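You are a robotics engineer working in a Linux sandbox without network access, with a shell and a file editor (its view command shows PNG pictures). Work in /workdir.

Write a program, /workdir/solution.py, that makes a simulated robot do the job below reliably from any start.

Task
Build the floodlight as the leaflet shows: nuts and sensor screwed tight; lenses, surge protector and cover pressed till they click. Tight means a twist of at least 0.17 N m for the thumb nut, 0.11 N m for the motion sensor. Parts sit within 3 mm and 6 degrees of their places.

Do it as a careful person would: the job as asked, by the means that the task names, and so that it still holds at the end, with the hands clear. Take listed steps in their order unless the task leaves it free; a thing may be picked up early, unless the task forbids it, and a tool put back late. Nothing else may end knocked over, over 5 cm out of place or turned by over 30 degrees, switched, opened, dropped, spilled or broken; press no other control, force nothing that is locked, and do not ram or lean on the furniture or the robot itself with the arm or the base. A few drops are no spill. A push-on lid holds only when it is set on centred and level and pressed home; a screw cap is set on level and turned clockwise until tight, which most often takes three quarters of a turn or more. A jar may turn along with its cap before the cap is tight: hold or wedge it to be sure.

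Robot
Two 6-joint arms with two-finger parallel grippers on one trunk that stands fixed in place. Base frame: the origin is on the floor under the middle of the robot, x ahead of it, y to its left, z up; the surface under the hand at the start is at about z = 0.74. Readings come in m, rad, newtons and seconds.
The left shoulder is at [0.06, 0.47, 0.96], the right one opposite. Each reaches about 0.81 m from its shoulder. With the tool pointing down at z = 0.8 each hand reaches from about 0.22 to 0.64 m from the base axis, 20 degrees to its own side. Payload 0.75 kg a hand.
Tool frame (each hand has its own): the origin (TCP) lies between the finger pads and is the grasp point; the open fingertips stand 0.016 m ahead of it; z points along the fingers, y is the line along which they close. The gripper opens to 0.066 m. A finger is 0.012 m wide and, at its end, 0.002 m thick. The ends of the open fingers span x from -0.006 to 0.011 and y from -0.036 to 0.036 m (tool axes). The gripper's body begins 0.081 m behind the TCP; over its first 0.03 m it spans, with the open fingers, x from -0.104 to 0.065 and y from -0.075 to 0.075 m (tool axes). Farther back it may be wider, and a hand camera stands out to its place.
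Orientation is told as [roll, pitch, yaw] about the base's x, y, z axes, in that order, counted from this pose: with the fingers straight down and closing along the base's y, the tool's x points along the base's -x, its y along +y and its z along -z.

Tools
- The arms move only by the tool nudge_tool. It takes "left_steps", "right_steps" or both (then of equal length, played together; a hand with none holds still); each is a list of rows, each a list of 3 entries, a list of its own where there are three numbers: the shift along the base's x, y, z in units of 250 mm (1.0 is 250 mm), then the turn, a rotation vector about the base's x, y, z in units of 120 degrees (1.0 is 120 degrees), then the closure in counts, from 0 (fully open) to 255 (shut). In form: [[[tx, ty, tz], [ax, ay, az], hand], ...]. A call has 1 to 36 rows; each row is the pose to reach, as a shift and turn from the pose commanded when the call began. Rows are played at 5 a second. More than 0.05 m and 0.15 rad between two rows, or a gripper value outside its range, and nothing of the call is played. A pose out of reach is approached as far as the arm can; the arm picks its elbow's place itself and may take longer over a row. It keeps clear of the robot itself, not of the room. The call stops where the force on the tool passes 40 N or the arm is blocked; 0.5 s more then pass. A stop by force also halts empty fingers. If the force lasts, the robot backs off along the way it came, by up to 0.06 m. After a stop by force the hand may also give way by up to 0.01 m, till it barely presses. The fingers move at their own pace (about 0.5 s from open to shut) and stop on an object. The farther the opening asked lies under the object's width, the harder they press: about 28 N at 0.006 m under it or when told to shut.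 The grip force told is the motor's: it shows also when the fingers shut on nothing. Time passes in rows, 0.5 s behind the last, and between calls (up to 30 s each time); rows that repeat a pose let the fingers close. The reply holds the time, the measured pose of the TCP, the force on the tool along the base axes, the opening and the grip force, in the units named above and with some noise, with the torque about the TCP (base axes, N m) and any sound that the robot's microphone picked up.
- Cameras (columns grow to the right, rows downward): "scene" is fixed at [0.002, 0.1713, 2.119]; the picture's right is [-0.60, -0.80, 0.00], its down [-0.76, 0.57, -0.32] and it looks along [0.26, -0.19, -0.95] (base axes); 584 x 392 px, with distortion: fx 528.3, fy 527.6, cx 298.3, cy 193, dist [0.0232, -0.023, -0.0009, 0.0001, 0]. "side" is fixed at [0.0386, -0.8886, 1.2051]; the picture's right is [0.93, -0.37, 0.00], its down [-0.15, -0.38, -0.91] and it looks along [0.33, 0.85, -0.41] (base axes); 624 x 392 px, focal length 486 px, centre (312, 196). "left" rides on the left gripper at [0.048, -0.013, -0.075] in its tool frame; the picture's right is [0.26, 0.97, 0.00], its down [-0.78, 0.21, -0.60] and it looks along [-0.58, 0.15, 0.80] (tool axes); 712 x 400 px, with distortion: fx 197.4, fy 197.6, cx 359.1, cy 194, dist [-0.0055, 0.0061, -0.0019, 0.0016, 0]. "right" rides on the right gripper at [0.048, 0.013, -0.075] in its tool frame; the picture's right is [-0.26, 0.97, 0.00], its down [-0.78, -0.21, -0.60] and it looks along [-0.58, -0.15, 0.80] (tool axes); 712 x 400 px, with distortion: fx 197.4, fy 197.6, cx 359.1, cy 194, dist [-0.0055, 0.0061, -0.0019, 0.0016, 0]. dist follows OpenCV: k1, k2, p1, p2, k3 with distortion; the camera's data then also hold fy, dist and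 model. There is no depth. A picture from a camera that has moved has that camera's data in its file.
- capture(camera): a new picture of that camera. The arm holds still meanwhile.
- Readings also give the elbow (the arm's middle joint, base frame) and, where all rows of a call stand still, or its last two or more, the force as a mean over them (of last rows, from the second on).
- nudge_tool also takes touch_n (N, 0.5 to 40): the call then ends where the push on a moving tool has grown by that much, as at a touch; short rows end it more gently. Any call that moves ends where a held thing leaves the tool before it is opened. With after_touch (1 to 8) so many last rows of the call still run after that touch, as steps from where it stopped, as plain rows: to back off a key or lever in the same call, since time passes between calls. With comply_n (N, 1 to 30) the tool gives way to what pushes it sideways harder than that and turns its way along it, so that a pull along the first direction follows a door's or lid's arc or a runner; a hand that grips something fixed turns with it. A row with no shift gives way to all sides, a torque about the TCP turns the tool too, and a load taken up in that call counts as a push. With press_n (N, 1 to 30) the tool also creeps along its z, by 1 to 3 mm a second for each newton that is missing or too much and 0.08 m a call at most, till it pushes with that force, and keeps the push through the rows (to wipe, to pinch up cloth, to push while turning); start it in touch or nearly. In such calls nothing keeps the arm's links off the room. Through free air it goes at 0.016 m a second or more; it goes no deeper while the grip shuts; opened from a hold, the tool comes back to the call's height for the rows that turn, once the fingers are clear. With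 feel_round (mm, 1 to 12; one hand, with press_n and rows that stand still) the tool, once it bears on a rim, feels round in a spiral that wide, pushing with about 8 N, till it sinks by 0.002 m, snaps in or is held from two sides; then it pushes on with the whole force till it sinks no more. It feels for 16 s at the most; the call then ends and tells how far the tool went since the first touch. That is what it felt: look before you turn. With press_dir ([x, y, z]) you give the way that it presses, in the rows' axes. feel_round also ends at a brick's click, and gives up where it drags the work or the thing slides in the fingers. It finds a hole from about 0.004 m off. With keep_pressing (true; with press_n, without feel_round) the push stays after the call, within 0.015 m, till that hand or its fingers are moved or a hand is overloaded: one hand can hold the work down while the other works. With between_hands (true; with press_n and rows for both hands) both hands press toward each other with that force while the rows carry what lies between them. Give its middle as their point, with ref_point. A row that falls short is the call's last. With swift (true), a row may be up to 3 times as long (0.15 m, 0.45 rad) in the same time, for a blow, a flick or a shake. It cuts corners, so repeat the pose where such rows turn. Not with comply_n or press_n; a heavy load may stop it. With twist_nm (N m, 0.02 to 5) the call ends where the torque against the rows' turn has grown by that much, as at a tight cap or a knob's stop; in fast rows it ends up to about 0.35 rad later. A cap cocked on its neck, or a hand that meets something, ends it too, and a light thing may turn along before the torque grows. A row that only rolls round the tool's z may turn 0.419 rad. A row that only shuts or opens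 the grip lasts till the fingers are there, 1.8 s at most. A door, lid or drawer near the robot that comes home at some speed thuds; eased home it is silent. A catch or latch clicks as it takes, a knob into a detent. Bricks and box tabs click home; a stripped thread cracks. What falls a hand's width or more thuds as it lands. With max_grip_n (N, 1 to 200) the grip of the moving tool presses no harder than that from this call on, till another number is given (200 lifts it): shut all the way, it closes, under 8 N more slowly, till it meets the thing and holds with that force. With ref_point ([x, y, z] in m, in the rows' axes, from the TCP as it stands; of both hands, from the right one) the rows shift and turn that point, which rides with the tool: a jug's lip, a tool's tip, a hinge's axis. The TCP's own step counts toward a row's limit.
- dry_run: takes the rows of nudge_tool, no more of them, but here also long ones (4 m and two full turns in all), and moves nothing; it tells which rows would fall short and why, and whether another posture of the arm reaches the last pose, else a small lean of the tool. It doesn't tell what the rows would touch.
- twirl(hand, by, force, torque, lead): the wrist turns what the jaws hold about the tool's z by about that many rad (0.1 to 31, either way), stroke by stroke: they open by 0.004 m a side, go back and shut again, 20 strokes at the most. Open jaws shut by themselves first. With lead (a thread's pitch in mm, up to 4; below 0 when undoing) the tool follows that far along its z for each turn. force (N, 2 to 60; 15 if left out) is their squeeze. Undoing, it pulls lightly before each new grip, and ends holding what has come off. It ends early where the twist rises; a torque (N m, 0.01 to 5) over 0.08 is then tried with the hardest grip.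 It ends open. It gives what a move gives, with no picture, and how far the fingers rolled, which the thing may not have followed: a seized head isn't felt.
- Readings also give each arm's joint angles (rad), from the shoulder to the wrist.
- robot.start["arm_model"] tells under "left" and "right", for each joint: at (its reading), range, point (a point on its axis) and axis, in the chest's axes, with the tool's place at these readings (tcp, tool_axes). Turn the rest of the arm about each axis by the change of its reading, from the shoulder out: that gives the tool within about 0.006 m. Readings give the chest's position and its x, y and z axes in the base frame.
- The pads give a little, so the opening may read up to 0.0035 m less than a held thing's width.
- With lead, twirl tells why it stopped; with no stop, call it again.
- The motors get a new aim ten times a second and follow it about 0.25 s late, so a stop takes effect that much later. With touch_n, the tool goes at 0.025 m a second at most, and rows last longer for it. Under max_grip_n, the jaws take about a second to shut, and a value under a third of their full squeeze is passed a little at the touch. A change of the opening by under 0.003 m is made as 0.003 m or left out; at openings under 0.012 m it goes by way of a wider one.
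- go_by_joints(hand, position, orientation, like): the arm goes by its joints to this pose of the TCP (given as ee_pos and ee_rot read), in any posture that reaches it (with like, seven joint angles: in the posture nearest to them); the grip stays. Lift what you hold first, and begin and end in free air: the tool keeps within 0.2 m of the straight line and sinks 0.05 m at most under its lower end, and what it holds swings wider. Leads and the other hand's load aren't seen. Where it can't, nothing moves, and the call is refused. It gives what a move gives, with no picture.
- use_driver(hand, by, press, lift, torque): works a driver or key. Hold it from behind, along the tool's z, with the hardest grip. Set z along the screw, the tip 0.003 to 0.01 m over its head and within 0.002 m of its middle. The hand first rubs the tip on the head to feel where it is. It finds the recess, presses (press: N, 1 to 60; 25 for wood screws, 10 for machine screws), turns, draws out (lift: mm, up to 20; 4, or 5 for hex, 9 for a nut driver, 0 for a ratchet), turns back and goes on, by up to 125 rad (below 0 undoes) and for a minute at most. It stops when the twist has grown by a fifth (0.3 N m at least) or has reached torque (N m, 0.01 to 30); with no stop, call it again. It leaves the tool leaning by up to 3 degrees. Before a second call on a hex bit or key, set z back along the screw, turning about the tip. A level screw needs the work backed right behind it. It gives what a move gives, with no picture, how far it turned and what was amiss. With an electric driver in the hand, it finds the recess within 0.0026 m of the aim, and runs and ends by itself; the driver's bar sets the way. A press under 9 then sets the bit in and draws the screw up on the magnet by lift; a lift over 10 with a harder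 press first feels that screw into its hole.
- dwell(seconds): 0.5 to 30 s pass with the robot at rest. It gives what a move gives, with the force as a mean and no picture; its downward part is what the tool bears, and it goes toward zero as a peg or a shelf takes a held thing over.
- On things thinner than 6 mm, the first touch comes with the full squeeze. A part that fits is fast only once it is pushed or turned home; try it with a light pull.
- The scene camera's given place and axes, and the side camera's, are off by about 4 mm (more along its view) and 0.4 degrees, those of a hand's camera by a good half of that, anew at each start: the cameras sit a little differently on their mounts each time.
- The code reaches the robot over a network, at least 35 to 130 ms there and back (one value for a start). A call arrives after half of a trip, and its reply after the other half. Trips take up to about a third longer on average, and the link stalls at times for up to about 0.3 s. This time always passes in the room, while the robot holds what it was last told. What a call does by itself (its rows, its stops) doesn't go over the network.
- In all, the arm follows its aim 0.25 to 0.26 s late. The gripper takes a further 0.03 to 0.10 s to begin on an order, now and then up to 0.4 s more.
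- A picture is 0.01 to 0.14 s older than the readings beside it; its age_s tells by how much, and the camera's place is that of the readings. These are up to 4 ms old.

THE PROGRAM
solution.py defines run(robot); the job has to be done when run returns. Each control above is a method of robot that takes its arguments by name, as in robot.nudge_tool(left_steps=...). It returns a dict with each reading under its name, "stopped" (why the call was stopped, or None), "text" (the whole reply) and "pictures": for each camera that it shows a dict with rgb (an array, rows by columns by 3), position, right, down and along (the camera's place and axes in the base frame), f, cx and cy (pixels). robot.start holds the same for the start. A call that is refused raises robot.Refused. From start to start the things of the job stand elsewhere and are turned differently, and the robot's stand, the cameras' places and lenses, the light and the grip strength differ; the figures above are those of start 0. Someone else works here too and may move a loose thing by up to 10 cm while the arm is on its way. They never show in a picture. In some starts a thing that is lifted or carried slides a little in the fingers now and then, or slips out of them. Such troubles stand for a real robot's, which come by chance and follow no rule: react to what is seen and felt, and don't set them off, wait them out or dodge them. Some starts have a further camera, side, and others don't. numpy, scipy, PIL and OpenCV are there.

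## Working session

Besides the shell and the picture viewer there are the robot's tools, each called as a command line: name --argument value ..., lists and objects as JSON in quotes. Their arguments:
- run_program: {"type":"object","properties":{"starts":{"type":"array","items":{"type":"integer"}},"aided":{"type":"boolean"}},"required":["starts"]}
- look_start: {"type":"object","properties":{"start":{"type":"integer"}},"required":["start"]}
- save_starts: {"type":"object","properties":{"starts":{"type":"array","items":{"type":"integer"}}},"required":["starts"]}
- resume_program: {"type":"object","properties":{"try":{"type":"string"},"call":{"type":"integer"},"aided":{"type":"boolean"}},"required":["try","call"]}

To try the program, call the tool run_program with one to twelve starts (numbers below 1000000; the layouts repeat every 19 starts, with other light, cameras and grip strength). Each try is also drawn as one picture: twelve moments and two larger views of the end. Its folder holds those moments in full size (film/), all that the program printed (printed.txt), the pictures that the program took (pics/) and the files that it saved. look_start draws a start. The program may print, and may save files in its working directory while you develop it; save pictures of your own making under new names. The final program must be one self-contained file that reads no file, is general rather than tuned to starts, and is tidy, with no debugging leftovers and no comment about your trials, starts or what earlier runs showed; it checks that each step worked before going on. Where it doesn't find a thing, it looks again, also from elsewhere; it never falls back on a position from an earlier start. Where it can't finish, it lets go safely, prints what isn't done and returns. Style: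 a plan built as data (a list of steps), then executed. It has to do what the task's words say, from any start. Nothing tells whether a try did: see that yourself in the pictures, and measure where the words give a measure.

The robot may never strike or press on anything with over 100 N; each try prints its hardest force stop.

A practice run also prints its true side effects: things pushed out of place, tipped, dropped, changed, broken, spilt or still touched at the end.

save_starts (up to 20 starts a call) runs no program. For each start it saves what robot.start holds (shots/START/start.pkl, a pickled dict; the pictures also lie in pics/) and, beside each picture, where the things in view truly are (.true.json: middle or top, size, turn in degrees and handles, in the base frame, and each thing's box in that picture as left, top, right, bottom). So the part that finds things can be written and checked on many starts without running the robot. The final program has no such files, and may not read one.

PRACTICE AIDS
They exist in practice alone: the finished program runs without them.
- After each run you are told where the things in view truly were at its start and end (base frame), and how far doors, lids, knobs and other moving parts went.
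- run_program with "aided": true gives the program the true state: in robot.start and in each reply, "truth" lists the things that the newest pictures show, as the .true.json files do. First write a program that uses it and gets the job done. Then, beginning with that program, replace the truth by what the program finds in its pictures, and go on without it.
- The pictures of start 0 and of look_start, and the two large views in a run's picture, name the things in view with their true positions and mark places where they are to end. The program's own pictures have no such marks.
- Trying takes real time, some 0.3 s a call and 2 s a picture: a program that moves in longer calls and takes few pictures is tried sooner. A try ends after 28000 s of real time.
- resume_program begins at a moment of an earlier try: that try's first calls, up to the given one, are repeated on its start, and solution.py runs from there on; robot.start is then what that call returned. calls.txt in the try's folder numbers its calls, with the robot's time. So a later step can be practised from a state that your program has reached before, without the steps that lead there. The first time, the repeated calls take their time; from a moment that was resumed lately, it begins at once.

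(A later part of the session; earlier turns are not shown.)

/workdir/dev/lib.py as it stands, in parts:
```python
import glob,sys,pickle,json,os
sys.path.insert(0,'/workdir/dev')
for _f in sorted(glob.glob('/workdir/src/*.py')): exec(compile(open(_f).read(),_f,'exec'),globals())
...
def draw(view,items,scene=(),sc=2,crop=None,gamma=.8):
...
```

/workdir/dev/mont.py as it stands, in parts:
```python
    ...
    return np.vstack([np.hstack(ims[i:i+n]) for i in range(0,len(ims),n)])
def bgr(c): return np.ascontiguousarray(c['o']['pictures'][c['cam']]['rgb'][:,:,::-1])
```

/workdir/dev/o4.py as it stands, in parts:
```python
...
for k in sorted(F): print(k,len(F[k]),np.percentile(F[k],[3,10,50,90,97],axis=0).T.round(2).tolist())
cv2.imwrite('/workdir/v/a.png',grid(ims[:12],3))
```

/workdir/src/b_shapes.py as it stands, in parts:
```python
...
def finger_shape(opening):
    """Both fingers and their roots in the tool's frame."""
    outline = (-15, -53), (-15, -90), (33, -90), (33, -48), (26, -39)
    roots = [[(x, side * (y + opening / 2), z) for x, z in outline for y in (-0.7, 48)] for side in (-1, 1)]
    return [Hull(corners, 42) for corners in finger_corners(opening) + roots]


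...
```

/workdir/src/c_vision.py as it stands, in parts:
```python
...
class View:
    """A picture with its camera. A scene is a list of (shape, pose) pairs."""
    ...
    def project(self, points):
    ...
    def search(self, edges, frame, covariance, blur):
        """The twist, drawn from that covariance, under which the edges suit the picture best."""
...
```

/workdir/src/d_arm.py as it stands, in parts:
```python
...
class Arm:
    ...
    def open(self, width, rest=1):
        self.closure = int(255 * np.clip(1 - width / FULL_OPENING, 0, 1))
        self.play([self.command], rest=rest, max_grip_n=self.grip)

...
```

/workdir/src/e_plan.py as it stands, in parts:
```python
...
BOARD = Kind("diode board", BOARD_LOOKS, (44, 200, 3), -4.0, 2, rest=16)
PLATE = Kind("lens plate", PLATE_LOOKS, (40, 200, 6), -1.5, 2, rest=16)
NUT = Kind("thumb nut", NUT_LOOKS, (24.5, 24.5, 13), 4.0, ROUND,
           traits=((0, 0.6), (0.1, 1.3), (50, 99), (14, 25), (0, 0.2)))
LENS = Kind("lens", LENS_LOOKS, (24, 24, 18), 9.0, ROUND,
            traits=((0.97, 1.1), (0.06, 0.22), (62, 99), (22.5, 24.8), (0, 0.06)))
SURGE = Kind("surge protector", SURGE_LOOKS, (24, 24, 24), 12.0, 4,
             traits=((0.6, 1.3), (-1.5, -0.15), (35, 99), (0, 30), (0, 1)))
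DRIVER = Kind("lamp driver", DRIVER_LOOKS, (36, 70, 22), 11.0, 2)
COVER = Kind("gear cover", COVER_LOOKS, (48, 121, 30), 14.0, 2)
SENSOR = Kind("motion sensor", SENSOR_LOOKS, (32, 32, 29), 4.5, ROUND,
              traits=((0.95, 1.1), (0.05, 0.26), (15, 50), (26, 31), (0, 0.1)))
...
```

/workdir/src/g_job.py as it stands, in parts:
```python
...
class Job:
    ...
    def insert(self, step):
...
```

```bash
cd /workdir && cat > dev/ins.py <<'EOF'
import sys,glob,re,numpy as np
out={}
for d in sorted(glob.glob(f'/workdir/runs/{sys.argv[1]}_*')):
    kind=None; seq=None
    for l in open(d+'/log.txt'):
        w=l.split()
        if 'STEP' in w: kind=' '.join(w[4:]); inserting=False
        if 'held' in w: inserting=True
        if 'PICK' in w: inserting=False
        m=re.search(r' st (\d+) \[(.*?)\].*z (\S+) true \[(.*?)\]',l)
        if m and inserting and int(m[1])>0:
            v=np.array(m[2].split(),float); t=np.array(m[4].split(),float)
            if seq is None: seq=[d.split('start')[1]+':'+w[0]]; out.setdefault(kind,[]).append(seq)
            seq.append('%s%.1f/%.1f%s'%('' if m[1]=='1' else 'F'+m[1]+':',np.hypot(*v[:2]),v[2],'t%d'%t[3] if t[3]>2 else ''))
        else: seq=None
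for k,S in out.items():
    if len(sys.argv)>2 and not any(a in k for a in sys.argv[2:]): continue
    print(k)
    for s in S: print('  ',*s)
EOF
python dev/ins.py 024 | grep -v " 0:[4-7]"
```

```text
diode board
   1:47 0.4/-1.5 1.4/6.7 0.2/0.5 0.6/0.0
   10:75 0.6/-0.8 0.4/11.1 0.5/5.5 0.9/0.0
   11:41 0.6/-0.7 0.6/10.9 0.9/5.2 0.7/0.2
   3:45 0.7/-2.8 0.7/6.4 0.3/-0.3
   4:48 1.1/-0.1 1.7/11.7 1.8/6.0 2.2/1.2 2.0/-0.1
   5:47 0.2/0.3 1.5/10.1 1.5/3.7 0.4/0.1
   6:43 0.9/-1.3 1.6/8.1 1.2/2.1 1.1/0.4 1.1/0.4 F4:0.4/0.4
   7:42 0.7/-0.2 1.0/16.4 1.2/16.4 F4:1.2/16.4
   7:49 2.0/-4.7 1.9/5.3 1.5/-0.1
   8:42 1.8/-4.2 1.2/6.0 1.2/0.5 1.1/-0.2
   9:48 0.8/-1.2 0.9/10.0 1.5/4.9 0.5/0.4 0.6/0.4 F4:1.3/0.1
lens plate
   1:75 0.1/-0.9 0.4/6.9 0.3/0.9 0.3/0.8 F4:0.8/0.6
   10:119 2.1/1.5 1.6/13.9 1.7/13.9 F4:1.7/13.8
   10:127 1.1/-3.3 0.8/5.1 0.8/0.4 0.8/0.4 F4:0.4/0.2
   11:70 1.7/-0.6 1.8/8.1 1.8/3.1 1.4/2.9 F4:0.9/2.7
   3:68 1.2/-3.6 1.3/3.8 0.5/1.3 0.4/1.2 F4:0.3/1.2
   4:78 0.7/-1.8 0.6/5.2 1.1/2.9 1.1/2.9 F4:1.2/2.8
   5:79 1.4/0.2 1.5/14.0 1.5/14.0 F4:1.6/13.9
   5:91 1.7/0.5 2.4/14.0 2.3/14.0 F4:2.4/14.0
   5:104 0.7/0.4 1.0/10.9 1.3/7.1 1.9/5.0 1.8/3.1 1.9/3.0 F4:1.9/3.0
   5:120 1.5/0.1 1.5/13.8 1.6/13.7 F4:0.4/6.0t3 0.2/3.1 0.2/3.1 F4:0.6/3.0
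   6:69 0.5/-3.6 0.4/2.5 0.2/2.1 F4:0.3/2.0
   7:72 1.1/-2.2 1.6/7.5t4 1.9/7.5t4 F4:1.9/7.5t4
   7:85 0.8/-1.1t3 0.7/6.6t3 0.7/3.6 0.9/3.3 F4:0.9/3.3
   7:92 1.5/-1.9t3 0.6/6.8 0.3/4.1 0.4/2.9 0.4/2.8 F4:0.5/2.8
   8:79 2.1/0.4 2.6/14.2 2.8/14.2 F4:3.0/14.2
   8:89 1.6/-4.2 1.0/3.1 0.6/2.9 F4:0.4/2.9
   9:76 1.8/-2.8 0.3/5.3 0.6/2.4 0.6/2.4 F4:0.6/2.3
thumb nut
   0:94 0.0/-0.8 0.2/7.0 0.3/7.0 F4:0.3/7.0
   0:200 1.0/-0.2 0.7/5.3 0.6/5.3 F4:0.6/5.2
   1:117 1.3/-2.9 1.1/4.9 1.0/4.9 F4:0.8/4.5
   1:227 0.4/-1.7 0.5/6.2 0.5/6.1 F4:0.6/5.3 0.8/5.1 F4:1.0/4.0 1.1/3.8 F4:1.1/3.5
   10:150 1.1/0.1 0.5/5.4 0.5/5.3 F4:0.5/5.2
   10:233 0.5/-3.0 0.4/4.9 0.4/4.9 F4:0.3/5.0
   11:96 0.3/-1.9 0.6/5.6 0.8/5.5 F4:0.8/5.4
   11:193 2.0/-0.0 1.8/7.5 1.7/7.3 F4:1.7/6.9
   3:95 0.9/-1.7 1.0/4.7 1.0/4.8 F4:1.0/4.7
   3:179 0.4/-1.5 0.2/5.7 0.2/5.6 F4:0.3/5.6
   4:103 1.0/-1.0 1.4/6.9 1.6/6.9 F4:1.8/6.6
   4:143 0.9/-2.9 1.0/4.9 1.0/4.8 F4:1.2/4.6
   5:166 1.8/-1.3 1.5/4.6 1.3/4.5 F4:1.3/4.4
   6:96 1.0/-0.1 0.7/6.3 0.9/6.2 F4:1.0/5.9
   6:185 1.3/-0.2 0.3/6.6 0.2/5.8 0.2/5.8 F4:0.2/5.8
   7:121 0.3/-0.8 0.2/5.3 0.1/5.2 F4:0.1/5.2
   7:213 0.6/-0.8 0.6/5.7 0.6/5.7 F4:0.7/5.7
   8:112 0.8/-0.0 0.7/4.5 0.8/4.5 F4:0.8/4.4
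   8:228 0.9/-0.4 0.9/4.7 0.9/4.7 F4:1.0/4.8
   9:107 2.0/-1.4 0.8/6.4 0.4/4.2 0.4/4.2 F4:0.4/4.1
   9:204 1.3/1.7 2.5/7.6 3.3/7.3t4 F4:5.3/5.6t13 6.5/4.7t19 6.8/3.7t22 6.9/3.7t22 F4:7.8/2.8t28 7.7/2.8t28 F4:7.6/2.7t28
   9:246 0.8/-1.9 0.5/4.3 0.4/4.2 F4:0.4/4.1
lens
   0:292 1.3/-2.0 1.3/0.9 1.4/0.8 F4:1.5/0.7
   0:296 F12:0.7/-1.2
   0:320 1.4/-1.0 0.8/0.9 0.7/0.9 F4:0.6/0.7
   0:324 F12:0.4/-1.2
   0:353 2.5/-0.7 2.2/5.2 1.9/5.1 F4:0.5/3.8t9 0.3/3.5t10 F4:0.1/3.2t12 F12:0.7/-0.9t16 F18:0.1/-0.2t16 F24:0.1/-0.3t16
   1:323 1.3/-1.6 0.9/0.9 1.3/0.8 F4:1.9/0.4 F12:0.3/-0.1
   1:328 F18:0.2/-1.1
   1:350 0.9/-0.4 0.6/1.9 0.5/0.3 F12:0.1/-0.4
   1:354 F18:0.1/-1.2
   1:375 0.9/-2.7 0.4/3.1 0.5/3.0 F4:0.3/1.9 0.3/0.5 0.4/0.5 F4:0.9/0.4
   1:382 F12:0.0/-1.1
   1:408 1.3/-1.2 0.5/4.5 0.8/4.6 F4:1.0/4.5
   1:418 1.0/-1.7 0.9/4.0 1.0/3.9 F4:1.3/3.8
   1:427 0.3/-0.6 1.3/4.2 1.2/4.1 F4:1.3/4.0
   1:440 2.2/-1.2 1.6/3.7 1.5/3.7 F4:1.3/3.6 F12:0.1/-0.0 F18:0.1/-0.1 F24:0.0/-0.0
   1:486 1.2/-1.6 1.8/0.6 1.5/0.6 F4:1.1/0.5
   1:490 F12:0.4/-1.2
   10:323 0.5/0.1 1.3/2.0 1.1/1.5 F4:1.0/1.3 F12:0.1/-0.3
   10:328 F18:0.2/-1.0
   10:353 0.3/-0.1 0.2/1.5 0.3/1.1 F4:0.2/1.0 F12:0.0/0.1
   10:358 F18:0.3/-1.1
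   10:383 0.1/-0.8 0.5/1.3 0.5/1.3 F4:0.7/1.0 F12:0.1/-0.2
   10:388 F18:0.5/-0.9
   10:413 1.8/-2.6 0.6/0.3 0.6/0.3 F4:0.4/0.0 F12:0.1/-0.1
   10:418 F18:0.3/-1.0
   10:446 0.2/-0.2 0.5/1.2 0.5/1.1 F4:0.5/1.0 F12:0.1/-0.3
   10:451 F18:0.7/-0.8
   11:320 2.8/-2.0 1.1/1.0 1.3/0.9 F4:1.3/0.8
   11:324 F12:0.7/-0.9
   11:349 0.8/-2.1 1.0/1.2 1.0/1.2 F4:0.9/1.1
   11:353 F12:0.3/-0.7
   11:374 0.2/-0.1 1.5/2.5 1.6/0.6 1.6/0.5 F4:1.6/0.4 F12:0.1/-0.3
   11:380 F18:0.6/-1.1
   11:403 1.2/-2.1 1.3/1.1 1.2/1.1 F4:1.1/1.0
   11:407 F12:0.3/-1.2
   11:445 1.2/-1.7 1.6/0.7 1.5/0.6 F4:1.5/0.6
   11:449 F12:0.4/-0.8
   3:270 1.7/-2.5 1.3/0.8 1.1/0.8 F4:1.1/0.8
   3:274 F12:0.4/-1.4
   3:296 0.9/-3.0 0.7/1.0 0.7/0.9 F4:0.8/0.8
   3:300 F12:0.5/-1.5
   3:323 1.0/-1.5 0.5/0.5 0.5/0.4 F4:0.5/0.3 F12:0.1/-0.3
   3:328 F18:0.4/-0.8
   3:348 1.4/-1.2 0.4/1.4 0.3/1.3 F4:0.4/1.3 F12:0.1/-0.4
   3:353 F18:0.1/-1.0
   3:372 1.6/-1.7 0.7/1.6 0.6/1.6 F4:0.5/1.6 F12:0.1/-0.4 F18:0.0/-0.0
   3:378 F24:0.1/0.1
   6:293 0.1/-1.1 0.8/1.8 0.7/1.8 F4:0.3/1.7
   6:297 F12:0.6/-1.0
   6:356 0.8/0.2 0.4/2.0 0.4/1.9 F4:0.4/1.8 F12:0.4/-0.1
   6:361 F18:0.3/-1.0
   6:381 0.2/0.8 0.3/2.4 0.3/1.9 F4:0.3/1.9 F12:0.2/-0.0
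   6:386 F18:0.6/-0.8
   6:418 0.8/-3.2 0.2/-0.2 F12:0.1/-0.4
   6:421 F18:0.4/-1.0
   7:301 1.9/-1.0 1.1/1.4 1.1/1.4 F4:1.0/1.3 F12:0.0/-0.3
   7:306 F18:0.2/-1.1
   7:326 0.9/-1.0 0.7/1.5 0.5/1.4 F4:0.5/1.3 F12:0.0/-0.4
   7:331 F18:0.3/-1.7
   7:353 1.6/-0.2 1.4/4.5 1.3/4.4 F4:0.7/1.6 0.9/1.8 F4:0.9/1.7
   7:359 F12:0.4/-1.2
   7:380 0.8/0.0 0.4/2.1 0.7/1.0 0.7/1.0 F4:0.7/0.8 F12:0.1/-0.2
   7:386 F18:0.7/-1.0
   7:411 1.3/-2.4 1.2/1.2 1.2/1.2 F4:1.2/1.2
   7:415 F12:0.6/-1.1
   8:316 2.1/-2.1 1.3/1.2 1.2/1.1 F4:0.6/1.0
   8:320 F12:0.6/-1.0
   8:341 0.4/-0.2 0.3/2.2 0.3/2.0 F4:1.0/0.9 1.0/0.9 F4:0.9/0.9
   8:347 F12:0.4/-1.4
   8:389 1.1/-1.6 0.4/1.4 0.4/0.7 0.5/0.7 F4:0.5/0.7
   8:394 F12:0.4/-1.2
   8:419 1.6/-0.7 1.3/1.2 1.4/0.4 1.4/0.3
   8:423 F12:0.4/-1.1
   8:448 0.8/-1.3 1.2/0.8 1.3/0.8 F4:1.2/0.7
   8:452 F12:0.2/-1.1
   9:333 0.5/-4.9 0.5/0.9 0.7/0.8 F4:0.8/0.6
   9:337 F12:0.6/-0.9
   9:364 1.7/-2.1 0.7/1.8 0.6/1.3 F4:0.4/1.1 F12:0.1/-0.4
   9:369 F18:0.4/-1.1
   9:394 1.0/1.1 0.7/2.4 0.4/0.4 0.5/0.4 F4:0.4/0.3
   9:399 F12:0.3/-0.8
   9:446 2.0/0.7 1.7/4.0 1.6/3.0 1.6/2.9 F4:0.8/0.3 F12:0.1/-0.3
   9:452 F18:0.4/-1.0
   9:471 0.3/0.5 0.2/3.5 0.4/2.3 0.4/2.1 F4:0.8/0.7 0.7/0.8 F4:0.6/0.7 F12:0.1/-0.4
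   9:479 F18:0.4/-0.6
surge protector
   1:535 0.3/-0.4 0.8/0.9 1.1/0.8 F4:1.1/0.6
   1:539 F12:0.6/-1.4
   10:472 2.2/1.9 3.0/6.5 3.1/6.5 F4:3.2/6.4
   10:484 0.6/2.1 1.2/5.2 0.9/1.4 1.0/1.3 F4:0.9/0.6 0.9/0.8 F4:1.2/0.4
   10:491 F12:0.4/-1.1
   11:484 1.3/-1.2 1.7/0.4 1.7/0.3
   11:487 F12:0.4/-1.3
   3:405 0.1/-1.6 0.5/1.0 0.4/-0.3 F12:0.4/-0.5
   3:409 F18:0.3/-0.6
   7:438 1.4/-0.6 0.3/4.9 1.2/2.3 1.3/1.4 1.3/0.5 1.3/0.4 F4:1.2/-0.4 F12:0.1/-0.4
   7:446 F18:0.5/-1.2
   8:479 1.8/0.8 0.9/6.0 0.3/5.2 0.3/2.6 0.3/1.8 0.3/1.7 F4:0.4/1.1 0.2/1.0 F4:0.4/1.0 F12:0.4/-0.1 F18:0.4/0.1
   8:490 F24:0.3/-1.1
   9:520 2.1/1.7 1.1/4.3 1.2/1.2 1.1/0.9 F4:1.0/0.0 F12:0.1/-0.4
   9:526 F18:0.4/-1.0
lamp driver
   1:583 1.4/-1.1 1.0/-0.6
   10:512 0.5/-1.3 0.3/-0.2
   11:529 0.3/-2.1 0.9/-1.0
   3:446 1.6/-1.6 1.2/2.9t4 1.3/2.7t4 F4:1.2/-0.8
   7:490 1.2/-0.5 0.7/-0.3
   8:528 2.3/0.5 3.7/6.2 4.0/6.0 F4:4.0/5.7
   8:534 1.4/-0.6 1.5/5.3 1.2/4.6 1.2/4.2t3 F4:1.1/2.5t6 1.0/2.5t6 F4:0.9/2.5t6
   9:548 0.6/1.8 0.8/5.5 0.8/5.4 F4:1.7/1.8 1.7/1.3 F4:1.7/1.1
gear cover
   1:632 1.1/-3.7 2.7/9.1 0.6/2.2 1.3/2.0 F4:1.2/1.5 F12:0.2/-0.3
   1:638 F18:0.2/-1.2
   10:538 0.6/-3.8 2.0/12.8 3.1/8.7 2.0/8.3 F4:0.9/3.7 0.5/2.4 0.6/2.2 F4:0.5/1.6 0.4/1.7 F4:0.2/1.3 F12:0.2/-0.5
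   10:549 F18:0.4/-0.8
   11:582 2.4/-4.3 1.6/13.2 1.8/8.2 1.8/7.1 1.8/7.1 F4:1.3/6.9 F12:0.5/-0.2 F18:0.1/-0.3 F24:0.2/-0.4
   3:487 2.1/-4.7 4.1/9.5 1.2/3.3 0.7/1.9 0.6/1.8 F4:0.5/1.7 F12:0.5/-0.7
   3:494 F18:0.3/-0.9
   7:547 2.2/-6.0 1.6/11.5 1.2/5.0 1.6/2.4 1.5/2.3 F4:1.6/2.0 F12:0.6/-0.9
   7:554 F18:0.8/-1.3
   8:583 3.1/-6.3 2.5/10.2 0.8/4.7 0.5/2.4 0.5/2.2 F4:0.7/1.6 0.8/2.1 F4:0.8/1.6 F12:0.2/-0.0
   8:592 F18:0.2/-0.3
   9:588 0.8/0.6 0.5/21.8 3.1/15.9 5.1/9.6 3.1/7.5 2.2/7.4 F4:1.1/5.4 1.0/3.7 1.1/3.5 F4:0.8/1.9 1.0/2.0 F4:0.8/1.9 F12:0.3/-1.0 F18:0.1/-0.3
   9:602 F24:0.9/-0.8
motion sensor
   1:666 0.6/-1.3 0.3/6.1 0.3/6.1 F4:0.1/6.0
   10:568 0.4/1.2 0.5/7.6 0.6/6.0 0.5/6.0 F4:0.5/5.9
   11:646 0.3/-2.8 0.1/5.8 0.4/5.8 F4:0.3/5.8
   3:537 0.9/-0.7 0.6/6.0 0.5/6.0 F4:0.5/5.8
   7:574 0.5/0.8 0.4/7.5 0.8/5.3 1.0/5.2 F4:1.0/5.1
   8:612 0.5/-0.8 0.7/6.9 0.6/6.9 F4:0.6/6.8
   9:644 2.2/1.6 2.4/10.0 1.9/9.8 F4:0.6/8.9 0.0/8.2 0.3/7.8 F4:0.2/7.2
```

```bash
cd /workdir && ./lg 024_start6 4 9 " st | mv |open|fit body|held" | cut -c1-150 | grep -B3 TROUBLE | head -40; echo; for s in 7 11; do ./lg 024_start$s/ 11 12 " st | mv |open|fit body|held" | cut -c1-150 | head -12; done; echo;  ./lg 024_start10/ 0 9 " st | mv |fit body|held" | cut -c1-150 | grep -B7 TROUBLE
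```

```text
 305 470.2 fit lens/0 0.79 [-0.9 -2.6 -0.1 0. -0. 0. ]
 305 470.2 found [211.2 -247.8 739.9] true [-6.2 -4.2 0.1 0. -175. ]
 307 471.8 fit lens/0 0.53 [-0.1 0.1 -0.1 -0. -0. 0. ]
 307 471.8 TROUBLE the lens isn't where it was seen
--
 313 486.5 fit lens/0 0.81 [-1. -2.7 -0.2 0. -0. 0. ]
 313 486.5 found [211.2 -247.7 739.8] true [-6.2 -4.3 0.2 0. -175. ]
 315 488.0 fit lens/0 0.35 [-0.3 -0.1 -0.2 0. -0. -0. ]
 315 488.0 TROUBLE the lens isn't where it was seen
 319 494.3 SURVEY 8 of 8 BAD [('lens', array([238., -426.])), ('motion sensor', array([214., -248.]))] body [371.4 -108.4 0.8] []
 319 494.3 PICK lens [238. -426. 740.] right lean 4.00 yaw 15.00 cost 0.80
 321 502.6 fit lens/0 0.45 [-0.5 1.8 0.2 -0. 0. -0. ]
 321 502.6 TROUBLE the lens isn't where it was seen
--
 325 514.0 fit lens/0 0.75 [-1.2 -2.7 -0.1 0. -0. -0. ]
 325 514.0 found [211.1 -247.6 739.9] true [-6.1 -4.4 0.1 0. -175. ]
 327 515.5 fit lens/0 0.40 [-0.1 -0.1 -0.1 0. 0. -0. ]
 327 515.5 TROUBLE the lens isn't where it was seen
 331 521.5 SURVEY 8 of 8 BAD [('lens', array([238., -428.])), ('motion sensor', array([214., -248.]))] body [371.4 -108.4 0.8] []
 331 521.5 PICK lens [238. -428. 740.] right lean 4.00 yaw 15.00 cost 0.81
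 333 529.2 fit lens/0 0.51 [-2.5 2.3 0.2 -0. -0. -0. ]
 333 529.2 TROUBLE the lens isn't where it was seen
--
 394 612.1 fit lens/0 0.73 [-1.1 -2.7 -0.1 0. -0. 0. ]
 394 612.1 found [211.1 -247.6 739.9] true [-6.1 -4.4 0.1 0. -175. ]
 396 613.5 fit lens/0 0.35 [-0.4 0. -0. 0. -0. 0. ]
 396 613.5 TROUBLE the lens isn't where it was seen
--
 427 656.3 SURVEY 5 of 5 BAD [('lens', array([344., 124.]))] body [372. -107.6 0.6] []
 427 656.3 PICK lens [344. 124. 740.] left lean -8.00 yaw -45.00 cost 1.87
 429 662.4 fit lens/0 0.26 [-0.1 -1. -0.1 -0. -0. -0. ]
 429 662.4 TROUBLE the lens isn't where it was seen
 433 670.4 SURVEY 5 of 5 BAD [('lens', array([340., 272.]))] body [372. -107.6 0.6] []
 433 670.4 PICK lens [340. 272. 740.] left lean -8.00 yaw -30.00 cost 1.66
 435 672.8 fit lens/0 0.27 [3.7 5.5 -0.1 -0. 0. 0. ]
 435 672.8 TROUBLE the lens isn't where it was seen
 454 699.1 TROUBLE no lens is found
 473 725.4 TROUBLE no lens is found
 477 733.5 SURVEY 5 of 5 BAD [('lens', array([340., 272.]))] body [372. -107.6 0.6] []
 477 733.5 PICK lens [340. 272. 740.] left lean -8.00 yaw -30.00 cost 1.66

sed: can't read runs/024_start7/*/log.txt: No such file or directory
sed: can't read runs/024_start11/*/log.txt: No such file or directory
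sed: can't read runs/024_start10/*/log.txt: No such file or directory
```

```bash
cd /workdir && sed -i 's#runs/\$1\*/log.txt#$(ls -d runs/$1* | head -1)/log.txt#' lg && for s in 7 11; do ./lg 024_start$s 11 12 " st | mv |open|fit body|held" | cut -c1-150 | head -11; done; echo;  ./lg 024_start10 0 9 " st | mv |fit body|held" | cut -c1-150 | grep -B7 TROUBLE; cat dev/mont.py; cat > dev/pic.py <<'EOF'
"""pic.py RUN n n n ... : pictures of these calls with the fits drawn (crop round the fit with c=SIZE)"""
import sys; sys.path.insert(0,'/workdir/dev')
from lib import *
K={k.name.split()[-1]:k for k in(BOARD,PLATE,NUT,LENS,SURGE,DRIVER,COVER,SENSOR)}
opt=dict(a.split('=') for a in sys.argv[1:] if '=' in a); ims=[]
for a in sys.argv[1:]:
    if '=' in a: continue
    if '_' in a: L=pickle.load(open(f'/workdir/runs/{a}/log.pkl','rb')); continue
    n=int(a); c=[l for l in L if l['kind']=='call' and l['n']==n][0]; cam,p=list(c['o']['pictures'].items())[0]; v=View(p)
    F=[l for l in L if l['kind']=='fit' and l['n']==n]; items=[]
    for f in F:
        v.pose=f['cam']
        if cam!='scene': v.foreground=[(finger_shape(f['opening']),f['tool'])]
        if f['shape']!='body': k,i=f['shape'].split('/'); items.append((K[k].looks[int(i)],f['pose']))
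    size=int(opt.get('c',0)); crop=(*v.project(items[-1][1][:3,3]),size,size*.75) if size and items else None
    im=draw(v,[] if 'raw' in opt else items,sc=float(opt.get('s',420/size if size else 1)),crop=crop); cv2.putText(im,a,(4,16),0,.6,(255,0,255),2); ims.append(im)
w=int(opt.get('w',3)); H=max(i.shape[0] for i in ims); W=max(i.shape[1] for i in ims)
out=np.zeros((H*-(-len(ims)//w),W*min(w,len(ims)),3),np.uint8)
for i,im in enumerate(ims): out[i//w*H:i//w*H+im.shape[0],i%w*W:i%w*W+im.shape[1]]=im
cv2.imwrite('/workdir/v/a.png',out)
EOF
python dev/pic.py 024_start6 305 307 315 396 024_start0 343 382 c=120
```

```text
 495 689.4 STEP 11 gear cover
 497 694.7 SURVEY 2 of 2 [] body [427.5 1.8 -0. ] []
 497 694.7 PICK gear cover [504. -316. 740.] right lean 0.00 yaw 105.00 cost 2.68
 499 701.9 fit cover/0 0.98 [-0.4 2.9 -0.3 0.1 0.1 0. ]
 499 701.9 found [502.9 -313.3 739.7] true [-7.9 -13.7 0.3 0. -75. ]
 501 703.7 fit cover/0 0.98 [0.1 0.1 -0.4 0.2 0.3 -0. ]
 501 703.7 found [503. -313.2 739.6] true [-8. -13.8 0.4 0. -75. ]
 504 707.5 PUT [276. 48. 740.]
 514 720.0 PICK gear cover [274. 44. 740.] left lean -8.00 yaw 270.00 cost 2.29
 517 728.8 fit cover/0 0.88 [-0.2 -1.7 -0.9 -0. -0.1 0.5]
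 517 728.8 found [274.2 46.2 739.1] true [-6.2 -13.2 0.9 0. -90. ]
 534 764.6 STEP 11 gear cover
 536 769.9 SURVEY 2 of 2 [] body [419.3 84.9 1. ] []
 536 769.9 PICK gear cover [536. -268. 740.] right lean 0.00 yaw -0.00 cost 1.07
 538 775.3 fit cover/0 1.00 [-2.7 -3.5 -0.5 0. 0.1 3.5]
 538 775.3 found [532.5 -265.3 739.5] true [-3.5 4.3 0.5 0. 4. ]
 540 777.2 fit cover/0 0.97 [-0.2 0.3 -0.6 0.2 0.3 0. ]
 540 777.2 found [532.8 -265.1 739.4] true [-3.8 4.1 0.6 0. 4. ]
 549 786.1 PUT [276. 36. 740.]
 558 798.8 PICK gear cover [276. 35. 740.] left lean 0.00 yaw 270.00 cost 0.80
 561 807.5 fit cover/0 0.98 [-0.4 1.8 -0.2 0.2 -0.1 0.1]
 561 807.5 found [276.9 32.9 739.8] true [-5.9 3.1 0.2 0. 90. ]

 42 86.3 open (50.9,) 51.00 0.10
 43 88.1 PICK diode board [287. 1. 740.] right lean 0.00 yaw 90.00 cost 1.17
 46 97.3 fit board/0 0.99 [-0.9 1.6 -0.5 -0. -0. -0.2]
 46 97.3 found [286.2 2.5 739.5] true [3.8 -2.5 0.5 0. -90. ]
 48 99.3 fit board/0 0.98 [0.3 0. -0.4 0. 0. -0. ]
 48 99.3 found [286.5 2.5 739.1] true [3.5 -2.5 0.9 0. -90. ]
 54 105.7 open (0,) 0.00 26.00
 54 105.7 TROUBLE the diode board isn't in the fingers
--
 420 644.1 open (30.4,) 30.40 0.10
 422 646.0 fit lens/0 0.94 [-0.1 -0.2 -0. 0. -0. 0. ]
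 422 646.0 DONE lens true [2.9 -2.3 0. 0. 53. ]
 422 646.0 STEP 8 lens
 424 651.1 SURVEY 5 of 5 [] body [418.1 -107.7 -0. ] []
 424 651.1 PICK lens [230. -68. 740.] right lean 0.00 yaw 165.00 cost 3.26
 426 660.4 fit lens/0 0.20 [-46.9 44.9 0.5 -0. -0. 0. ]
 426 660.4 TROUBLE the lens isn't where it was seen
import sys,pickle,cv2,numpy as np
def caps(run):
    L=pickle.load(open(run+'/log.pkl','rb')); return [l for l in L if l['kind']=='cap']
def grid(ims,n):
    h=max(i.shape[0] for i in ims); w=max(i.shape[1] for i in ims)
    ims=[cv2.copyMakeBorder(i,0,h-i.shape[0],0,w-i.shape[1],0) for i in ims]
    while len(ims)%n: ims.append(np.zeros_like(ims[0]))
    return np.vstack([np.hstack(ims[i:i+n]) for i in range(0,len(ims),n)])
def bgr(c): return np.ascontiguousarray(c['o']['pictures'][c['cam']]['rgb'][:,:,::-1])
```

View /workdir/v/a.png

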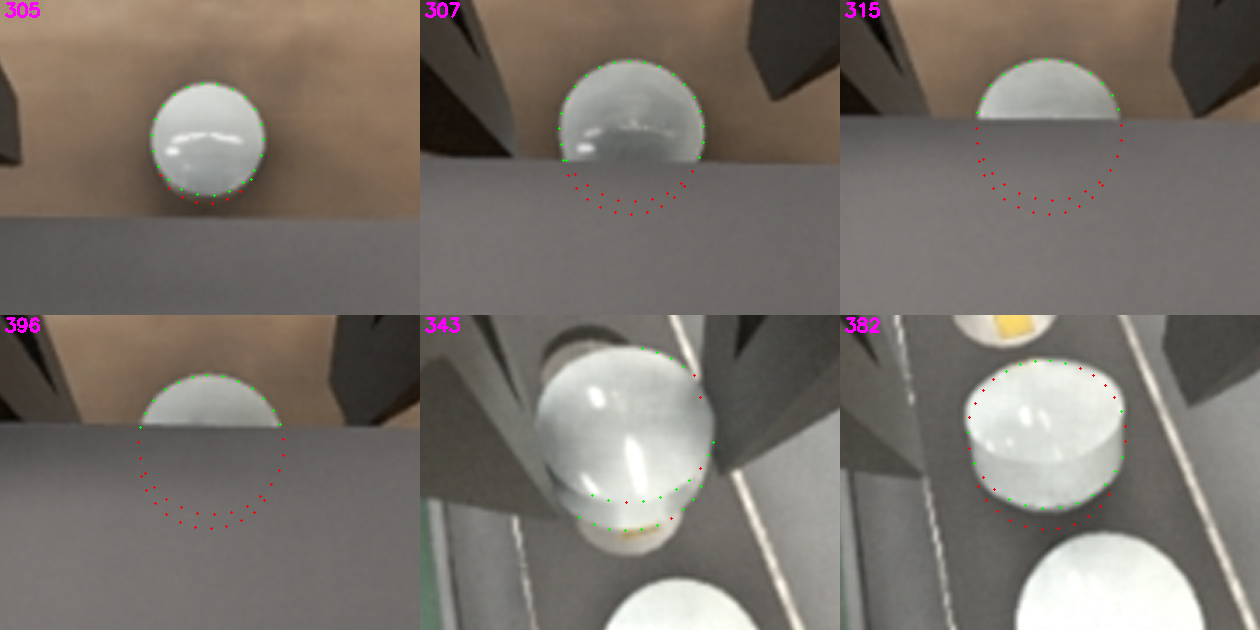

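```bash
cd /workdir && for s in 7 11; do ./lg 024_start$s 11 12 " st | mv |open|fit body|held" | cut -c1-150 | sed -n '12,19p'; done; ./lg 024_start10 8 9 " st | mv |open|fit body|held" | sed -n '6,10p'; python dev/pic.py 024_start7 517 519 024_start11 563 024_start10 426 s=0.9 w=2
```

```text
 519 730.7 fit cover/0 0.18 [-6.8 -0.1 -1.1 -0. -0.2 1.9]
 519 730.7 TROUBLE the gear cover isn't where it was seen
 523 738.5 SURVEY 2 of 2 [] body [427.5 1.8 -0. ] []
 523 738.5 PICK gear cover [284. -36. 740.] left lean -8.00 yaw 270.00 cost 2.96
 525 744.6 fit cover/0 0.89 [0.3 -3.4 -1.4 -0. -0. 2.5]
 525 744.6 found [283.7 -32.6 738.6] true [-5.7 -13.4 1.4 0. -88. ]
 527 746.4 fit cover/0 0.94 [-0.3 -0.6 -1.2 0.3 -0.3 0.1]
 527 746.4 found [284. -32. 738.8] true [-6. -14. 1.2 0. -88. ]
 563 809.4 fit cover/0 0.02 [-1.7 0.3 0.1 -0. -0. -0.2]
 563 809.4 TROUBLE the gear cover isn't where it was seen
 567 817.4 SURVEY 2 of 2 [] body [419.3 84.9 1. ] []
 567 817.4 PICK gear cover [288. 100. 740.] left lean 0.00 yaw 270.00 cost 0.59
 569 823.9 fit cover/0 1.00 [-0.4 -0.9 -0.5 0.1 -0.1 2.2]
 569 823.9 found [288.4 100.9 739.5] true [-5.4 3.1 0.5 0. 92. ]
 571 825.8 fit cover/0 0.94 [-0.3 0.5 -0.5 0.2 -0.2 -0. ]
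 571 825.8 found [288.7 100.3 739.5] true [-5.7 3.7 0.5 0. 92. ]
 428 667.6 SURVEY 5 of 5 [] body [418.1 -107.7 -0. ] []
 428 667.6 PICK lens [276. 2. 740.] right lean 0.00 yaw 60.00 cost 0.93
 430 674.6 fit lens/0 0.92 [-0.7 -0.1 -0.3 0. -0. 0. ]
 430 674.6 found [275.4 2.2 739.7] true [3.6 -2.2 0.3 0. 116. ]
 432 676.3 fit lens/0 0.95 [0.1 -0.1 -1. 0. -0. 0. ]
```

View /workdir/v/a.png

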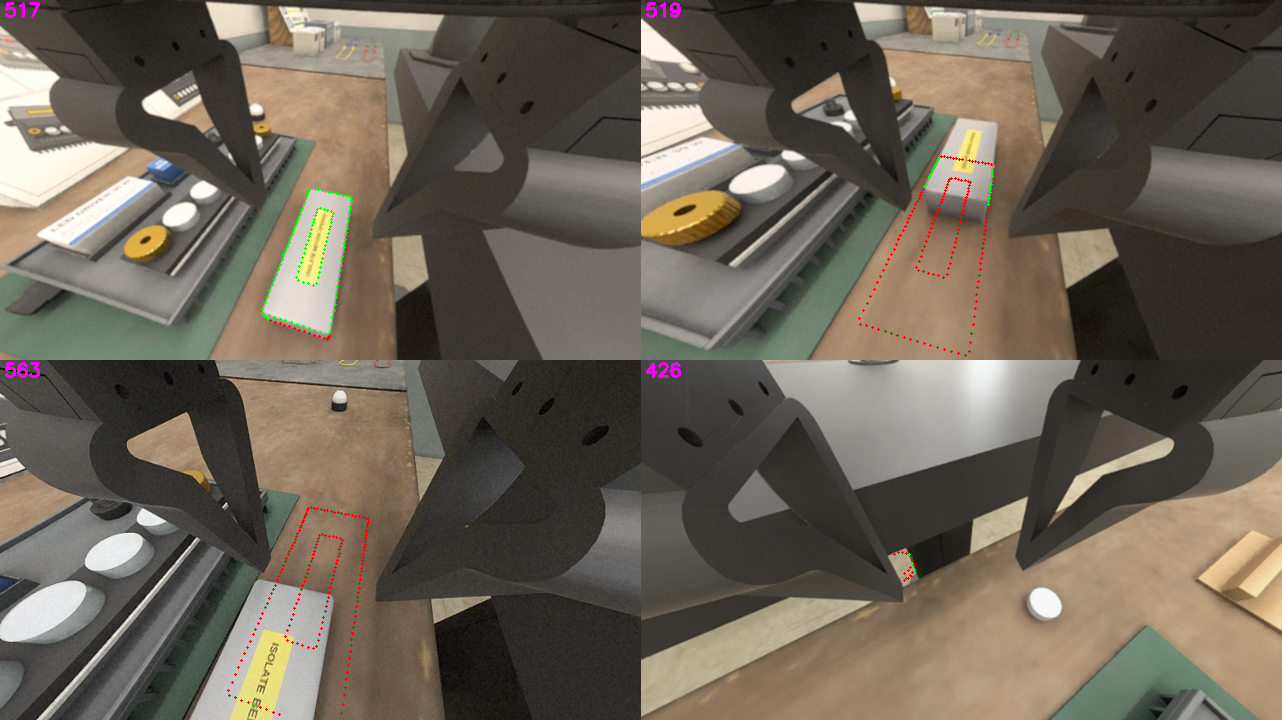

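```bash
cd /workdir && ./lg 024_start5 2 4 " st | mv |open|fit" | cut -c1-150 | grep -v "turn -0" | head -42;  ./lg 024_start8 1 2 " st | mv |fit body" | cut -c1-150 | head -24
```

```text
 130 177.1 STEP 2 thumb nut
 132 182.2 SURVEY 11 of 11 [] body [426.4 43.7 -0.6] []
 132 182.2 PICK thumb nut [300. -186. 740.] right lean 0.00 yaw 45.00 cost 0.12
 134 187.6 found [302.3 -188.1 739.6] true [-5.3 -3.9 0.4 0. 12. ]
 136 189.5 found [302.2 -188.3 739.6] true [-5.2 -3.7 0.4 0. 12. ]
 140 195.3 TEXT nudge_tool stopped in row 5 (right hand): the held thing left the tool; the commanded pose is now the measured one ['stopped in row 5 
 141 196.1 TROUBLE the right arm has stopped in row 5 (right hand): the held thing left the tool; the commanded pose is now the measured one
 141 196.1 TROUBLE the thumb nut isn't in the fingers
 143 199.8 SURVEY 11 of 11 BAD [('thumb nut', array([394., 268.]))] body [426.4 43.7 -0.6] []
 143 199.8 PICK thumb nut [394. 268. 740.] left lean -8.00 yaw -30.00 cost 1.70
 145 205.0 TROUBLE the thumb nut isn't where it was seen
 149 211.8 SURVEY 11 of 11 BAD [('thumb nut', array([394., 408.]))] body [426.4 43.7 -0.6] []
 149 211.8 PICK thumb nut [260. 286. 740.] left lean -8.00 yaw 225.00 cost 4.51
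 151 219.6 found [257.7 287. 739.7] true [-3.7 -3. 0.3 0. -168. ]
 153 221.5 found [257.8 286.9 740.2] true [-3.8 -2.9 -0.2 0. -168. ]
 161 231.1 held [1.3 -0.1 20.9] part [-38.8 -88.2 69.4 0.5 -0.5 -150.7] true [-5.7 -3.5 -0.4 1. -94. ]
 163 233.3 held [1.2 -0.1 20.9] part [-37.6 -89.7 60.6 0.2 0.3 -150.4] true [-6. -2.9 -0.6 0. -94. ]
 172 243.8 turn -2.67 0.00 g 8.50 w 24.1 tq 0.06 e [3 15 7 3 11 6] at [0.4 -1.1 6.8] [-5.9 -2.3 3.5 0. 112. ]
 174 248.6 turn 5.41 2.67 g 0.00 w 40.3 tq -0.03 e [3 26 -18 0 20 -3] at [-0.3 1.9 8.5] [-5.9 -2.3 3.5 0. 112. ]
 184 262.2 TEXT nudge_tool stopped in row 15 (left hand): the held thing left the tool; the commanded pose is now the measured one ['stopped in row 15
 185 263.1 turn -5.40 2.67 g 23.80 w 0.0 tq -0.01 e [-1 19 4 1 5 -1] at [-7.3 5. 11.9] [-16.3 0.6 5.1 0. -24. ]
 190 271.3 turn 5.41 8.08 g 0.10 w 40.0 tq -0.01 e [1 34 3 -1 6 -1] at [1.8 0.7 8.5] [-13.3 -3.4 5.1 0. 30. ]
 196 280.2 turn -5.41 8.08 g 8.30 w 24.6 tq 0.10 e [1 26 7 0 3 10] at [0.6 -0.1 6.1] [-7.4 -2.2 2.3 0. 95. ]
 198 285.0 turn 5.40 13.48 g 0.00 w 40.6 tq -0.05 e [1 25 10 0 -4 -5] at [0.3 0.7 6. ] [-7.4 -2.2 2.3 0. 95. ]
 205 295.2 TEXT nudge_tool stopped in row 15 (left hand): the held thing left the tool; the commanded pose is now the measured one ['stopped in row 15
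 206 296.0 turn -5.40 13.48 g 1.90 w 0.0 tq 0.02 e [0 20 7 -4 4 2] at [-11.3 5.1 11.9] [-11.8 -0. 3.7 0. -80. ]
 210 302.9 turn 5.39 18.88 g 0.10 w 40.0 tq -0.02 e [0 16 6 -2 2 -2] at [0. 0. 3.5] [-12.8 -0. 3.7 0. 14. ]
 219 314.9 turn -5.41 18.88 g 7.90 w 24.9 tq 0.08 e [-3 26 7 -1 5 8] at [-0.2 0.6 7.3] [-5.6 -2.5 1.3 0. 71. ]
 221 319.9 turn 5.42 24.29 g 0.10 w 40.9 tq -0.04 e [-1 26 12 -1 -6 -4] at [1.1 1.7 6.1] [-5.6 -2.5 1.3 0. 71. ]
 226 327.9 turn -5.41 24.29 g 6.70 w 24.9 tq 0.11 e [-1 23 12 -3 1 10] at [-0.2 0.4 9.2] [-5.1 -2.8 2.8 0. 141. ]
 229 333.7 turn 5.42 29.70 g 0.00 w 40.9 tq -0.21 e [-21 13 16 -9 5 -21] at [-12. -4.8 -0.5] [-12.1 -18.8 2.8 0. -159. ]
 230 333.7 TROUBLE the body isn't seen
 232 337.3 PICK thumb nut [372. -41. 782.] left lean -8.00 yaw -64.80 cost 6.26
 234 342.8 found [366.1 -58.2 782.7] true [-6.1 -1.8 2.3 0. -147. ]
 236 345.0 found [366.4 -57.6 783.7] true [-6.4 -2.4 1.3 0. -147. ]
 242 353.2 turn -2.62 29.70 g 9.80 w 24.1 tq 0.09 e [0 13 9 1 -5 8] at [12. 12.3 3.6] [-12.1 -18.8 1.8 0. 65. ]
 251 364.9 turn 5.38 32.32 g 0.10 w 41.2 tq -0.05 e [0 25 3 2 8 -5] at [-26.9 -3.9 9.2] [-8.1 -17.8 1.8 0. 68. ]
 252 364.9 TROUBLE the body isn't seen
 254 368.7 PICK thumb nut [372. -41. 782.] left lean -8.00 yaw -64.80 cost 6.26
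 256 374.1 found [370.2 -57.7 782.5] true [-6.2 -1.3 1.5 0. 68. ]
 258 376.4 found [370.3 -57. 783.5] true [-6.3 -2. 0.5 0. 68. ]
 264 384.8 turn -2.62 32.32 g 8.90 w 24.1 tq 0.06 e [3 18 -3 0 3 6] at [8. 13.6 4.1] [-8.1 -17.8 1.8 0. -81. ]
 49 92.7 STEP 1 lens plate
 51 97.9 SURVEY 12 of 12 [] body [424.5 -13.4 -0.4] []
 51 97.9 PICK lens plate [396. 324. 756.] left lean -4.00 yaw -0.00 cost 1.08
 53 102.6 fit plate/0 0.84 [-0.9 2. 1.2 -0. -0. -0.3]
 53 102.6 found [398. 324.9 757.2] true [-6. 3.1 -1.2 0. 0. ]
 55 104.9 fit plate/0 0.83 [-0.1 0.2 -0.1 -0. 0. 0. ]
 55 104.9 found [398.3 325. 757.1] true [-6.3 3. -1.1 0. 0. ]
 58 108.7 open (0,) 38.90 32.30
 59 111.2 TEXT nudge_tool stopped in row 7 (left hand): the held thing left the tool; the commanded pose is now the measured one ['stopped in row 7 (l
 60 112.0 TROUBLE the left arm has stopped in row 7 (left hand): the held thing left the tool; the commanded pose is now the measured one
 60 112.0 TROUBLE the lens plate isn't in the fingers
 62 115.2 SURVEY 12 of 12 [] body [424.5 -13.4 -0.4] []
 62 115.2 PICK lens plate [404. 252. 756.] left lean -4.00 yaw -39.38 cost 1.00
 64 120.6 fit plate/0 0.81 [-0.5 0.7 0.8 -0.1 -0. -0.6]
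 64 120.6 found [404.9 251.9 756.8] true [-4.9 3.1 -0.8 0. -40. ]
 66 122.8 fit plate/0 0.79 [-0.1 0.4 0.1 -0.1 0. 0. ]
 66 122.8 found [405.2 251.7 756.9] true [-5.2 3.3 -0.9 0. -40. ]
 70 127.8 open (0,) 38.90 31.60
 72 130.4 fit plate/0 0.94 [0.7 -0.4 0.1 0.2 0.3 0. ]
 72 130.4 held [-0.5 -0.7 14.2] part [-39.5 0.3 72.2 -0.8 0.3 180. ] true [-2.1 3.1 -1.2 0. -90. ]
 74 132.5 fit plate/0 0.94 [0. -0. 0. -0. 0.1 0. ]
 74 132.5 held [-0.5 -0.7 14.2] part [-37. 0.6 60.9 0.2 -0.9 180. ] true [-2.8 3. -1.9 1. -90. ]
 84 141.9 fit plate/0 0.94 [0. 0. 0.1 0.3 -0. -0. ]
 84 141.9 held [-0.5 -0.7 14.1] part [-36. 0. 57.1 0.7 -0. 179.9] true [-2.8 3.6 -1.1 1. -90. ]
```

```bash
cd /workdir && ./lg 024_start5 2 3 "xxx" | cut -c1-140 | awk '($1>=172 && $1<=185) || ($1>=197 && $1<=206) || ($1>=226 && $1<=230)' | grep -v TEXT; python - <<'EOF'
import pickle,numpy as np
for s in (2,5,8):
    L=pickle.load(open(f'runs/024_start{s}/log.pkl','rb'))
    for l in L:
        if l['kind']=='call' and l['o']['stopped'] and 'left the tool' in l['o']['stopped']:
            k=[k for k in l['kw'] if k.endswith('steps')][0]
            print(s,[tuple((np.array(r[0])*250).round().astype(int).tolist()) for r in l['kw'][k][:8]],l['o']['text'].split('\n')[0][:60],[t for t in l['o']['text'].split('\n') if 'heard' in t]); break
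EOF
```

```text
 172 243.8 turn -2.67 0.00 g 8.50 w 24.1 tq 0.06 e [3 15 7 3 11 6] at [0.4 -1.1 6.8] [-5.9 -2.3 3.5 0. 112. ]
 173 245.0 open (40.5,) 40.30 0.10
 174 248.6 turn 5.41 2.67 g 0.00 w 40.3 tq -0.03 e [3 26 -18 0 20 -3] at [-0.3 1.9 8.5] [-5.9 -2.3 3.5 0. 112. ]
 175 248.6 fit body 0.78 [0.2 -0.3 0.2 0.1 -0.1 -0.2]
 176 250.2 st [1.3 -0.4 -3.5 0.3] e [3 14 -18 2 16 0] F [3 -3 7] z 39.7 true [-7.4 0.3 7.3 0. 112. ]
 177 251.4 st [1.1 -0.4 -3.7 0.3] e [2 39 -15 1 8 4] F [14 -21 0] z 39.5 true [-7.2 0.2 7.5 0. 112. ]
 178 252.3 st [-1.1 0.9 -5.1 -0.2] e [3 38 -5 3 1 -1] F [16 -25 -3] z 38.2 true [-5. -1.1 8.8 0. 112. ]
 179 253.1 st [-2. 2.6 -4.7 -0.2] e [3 42 -5 4 10 -3] F [-2 3 -4] z 38.5 true [-4. -2.9 8.5 0. 112. ]
 180 253.9 st [-1.3 1.6 -2.5 0.1] e [3 41 -10 4 18 1] F [-5 10 -3] z 40.7 true [-4.7 -1.8 6.3 0. 112. ]
 181 254.8 st [0.4 -0.3 -2.4 0.1] e [3 28 -11 2 14 4] F [-4 6 0] z 40.8 true [-6.5 0.2 6.2 0. 112. ]
 182 255.6 st 0 [0.1 0. -0.1 0. ] e [3 28 -11 2 15 3] F [1 -2 0] z 40.7 true [-6.6 0.2 6.3 0. 112. ]
 183 257.8 open (0,) 24.40 6.50
 185 263.1 turn -5.40 2.67 g 23.80 w 0.0 tq -0.01 e [-1 19 4 1 5 -1] at [-7.3 5. 11.9] [-16.3 0.6 5.1 0. -24. ]
 197 281.4 open (40.5,) 40.60 0.00
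 198 285.0 turn 5.40 13.48 g 0.00 w 40.6 tq -0.05 e [1 25 10 0 -4 -5] at [0.3 0.7 6. ] [-7.4 -2.2 2.3 0. 95. ]
 199 285.0 fit body 0.72 [-1.3 0.7 0.8 0.3 -0.1 -0.5]
 200 286.5 st [0.5 0.9 0.8 0.4] e [1 24 13 0 -1 2] F [-7 9 -3] z 44.4 true [-6.3 -1.6 1.6 0. 95. ]
 201 287.3 st [0.8 1. 1. 0.3] e [1 25 12 -4 2 6] F [-3 5 -2] z 44.6 true [-6.7 -1.7 1.4 0. 95. ]
 202 288.2 st [0.3 -0.6 1.3 -0. ] e [1 25 11 -2 -1 3] F [4 -5 -2] z 44.9 true [-6.1 0. 1.1 0. 95. ]
 203 289.0 st 0 [-0. 0. 0.1 0. ] e [1 25 10 -2 0 3] F [4 -5 -1] z 45.0 true [-6.1 0. 1. 0. 95. ]
 204 291.2 open (0,) 24.40 5.70
 206 296.0 turn -5.40 13.48 g 1.90 w 0.0 tq 0.02 e [0 20 7 -4 4 2] at [-11.3 5.1 11.9] [-11.8 -0. 3.7 0. -80. ]
 226 327.9 turn -5.41 24.29 g 6.70 w 24.9 tq 0.11 e [-1 23 12 -3 1 10] at [-0.2 0.4 9.2] [-5.1 -2.8 2.8 0. 141. ]
 227 328.9 open (40.5,) 40.90 0.00
 228 330.0 st [0.6 -0.4 0.2 -0.5] e [-1 5 11 -4 -2 -2] F [-9 13 2] z 43.6 true [-5.7 -0.5 1.4 0. 141. ]
 229 333.7 turn 5.42 29.70 g 0.00 w 40.9 tq -0.21 e [-21 13 16 -9 5 -21] at [-12. -4.8 -0.5] [-12.1 -18.8 2.8 0. -159. ]
 230 333.7 fit body 0.04 [2.3 -1.7 0.3 0.2 0. 0.1]
 230 333.7 TROUBLE the body isn't seen
2 [(4, -1, 35), (8, -2, 70), (6, -23, 69), (5, -44, 69), (4, -65, 68), (2, -85, 68), (1, -106, 67), (0, -127, 67)] clock: 76.1 []
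5 [(2, 3, 44), (4, 6, 87), (25, 42, 85), (46, 77, 83), (67, 113, 81), (88, 148, 79), (88, 148, 79)] clock: 195.3 []
8 [(3, -2, 35), (7, -3, 69), (6, -29, 69), (5, -55, 68), (4, -81, 67), (4, -106, 67), (3, -132, 66), (2, -158, 66)] clock: 111.2 []
```

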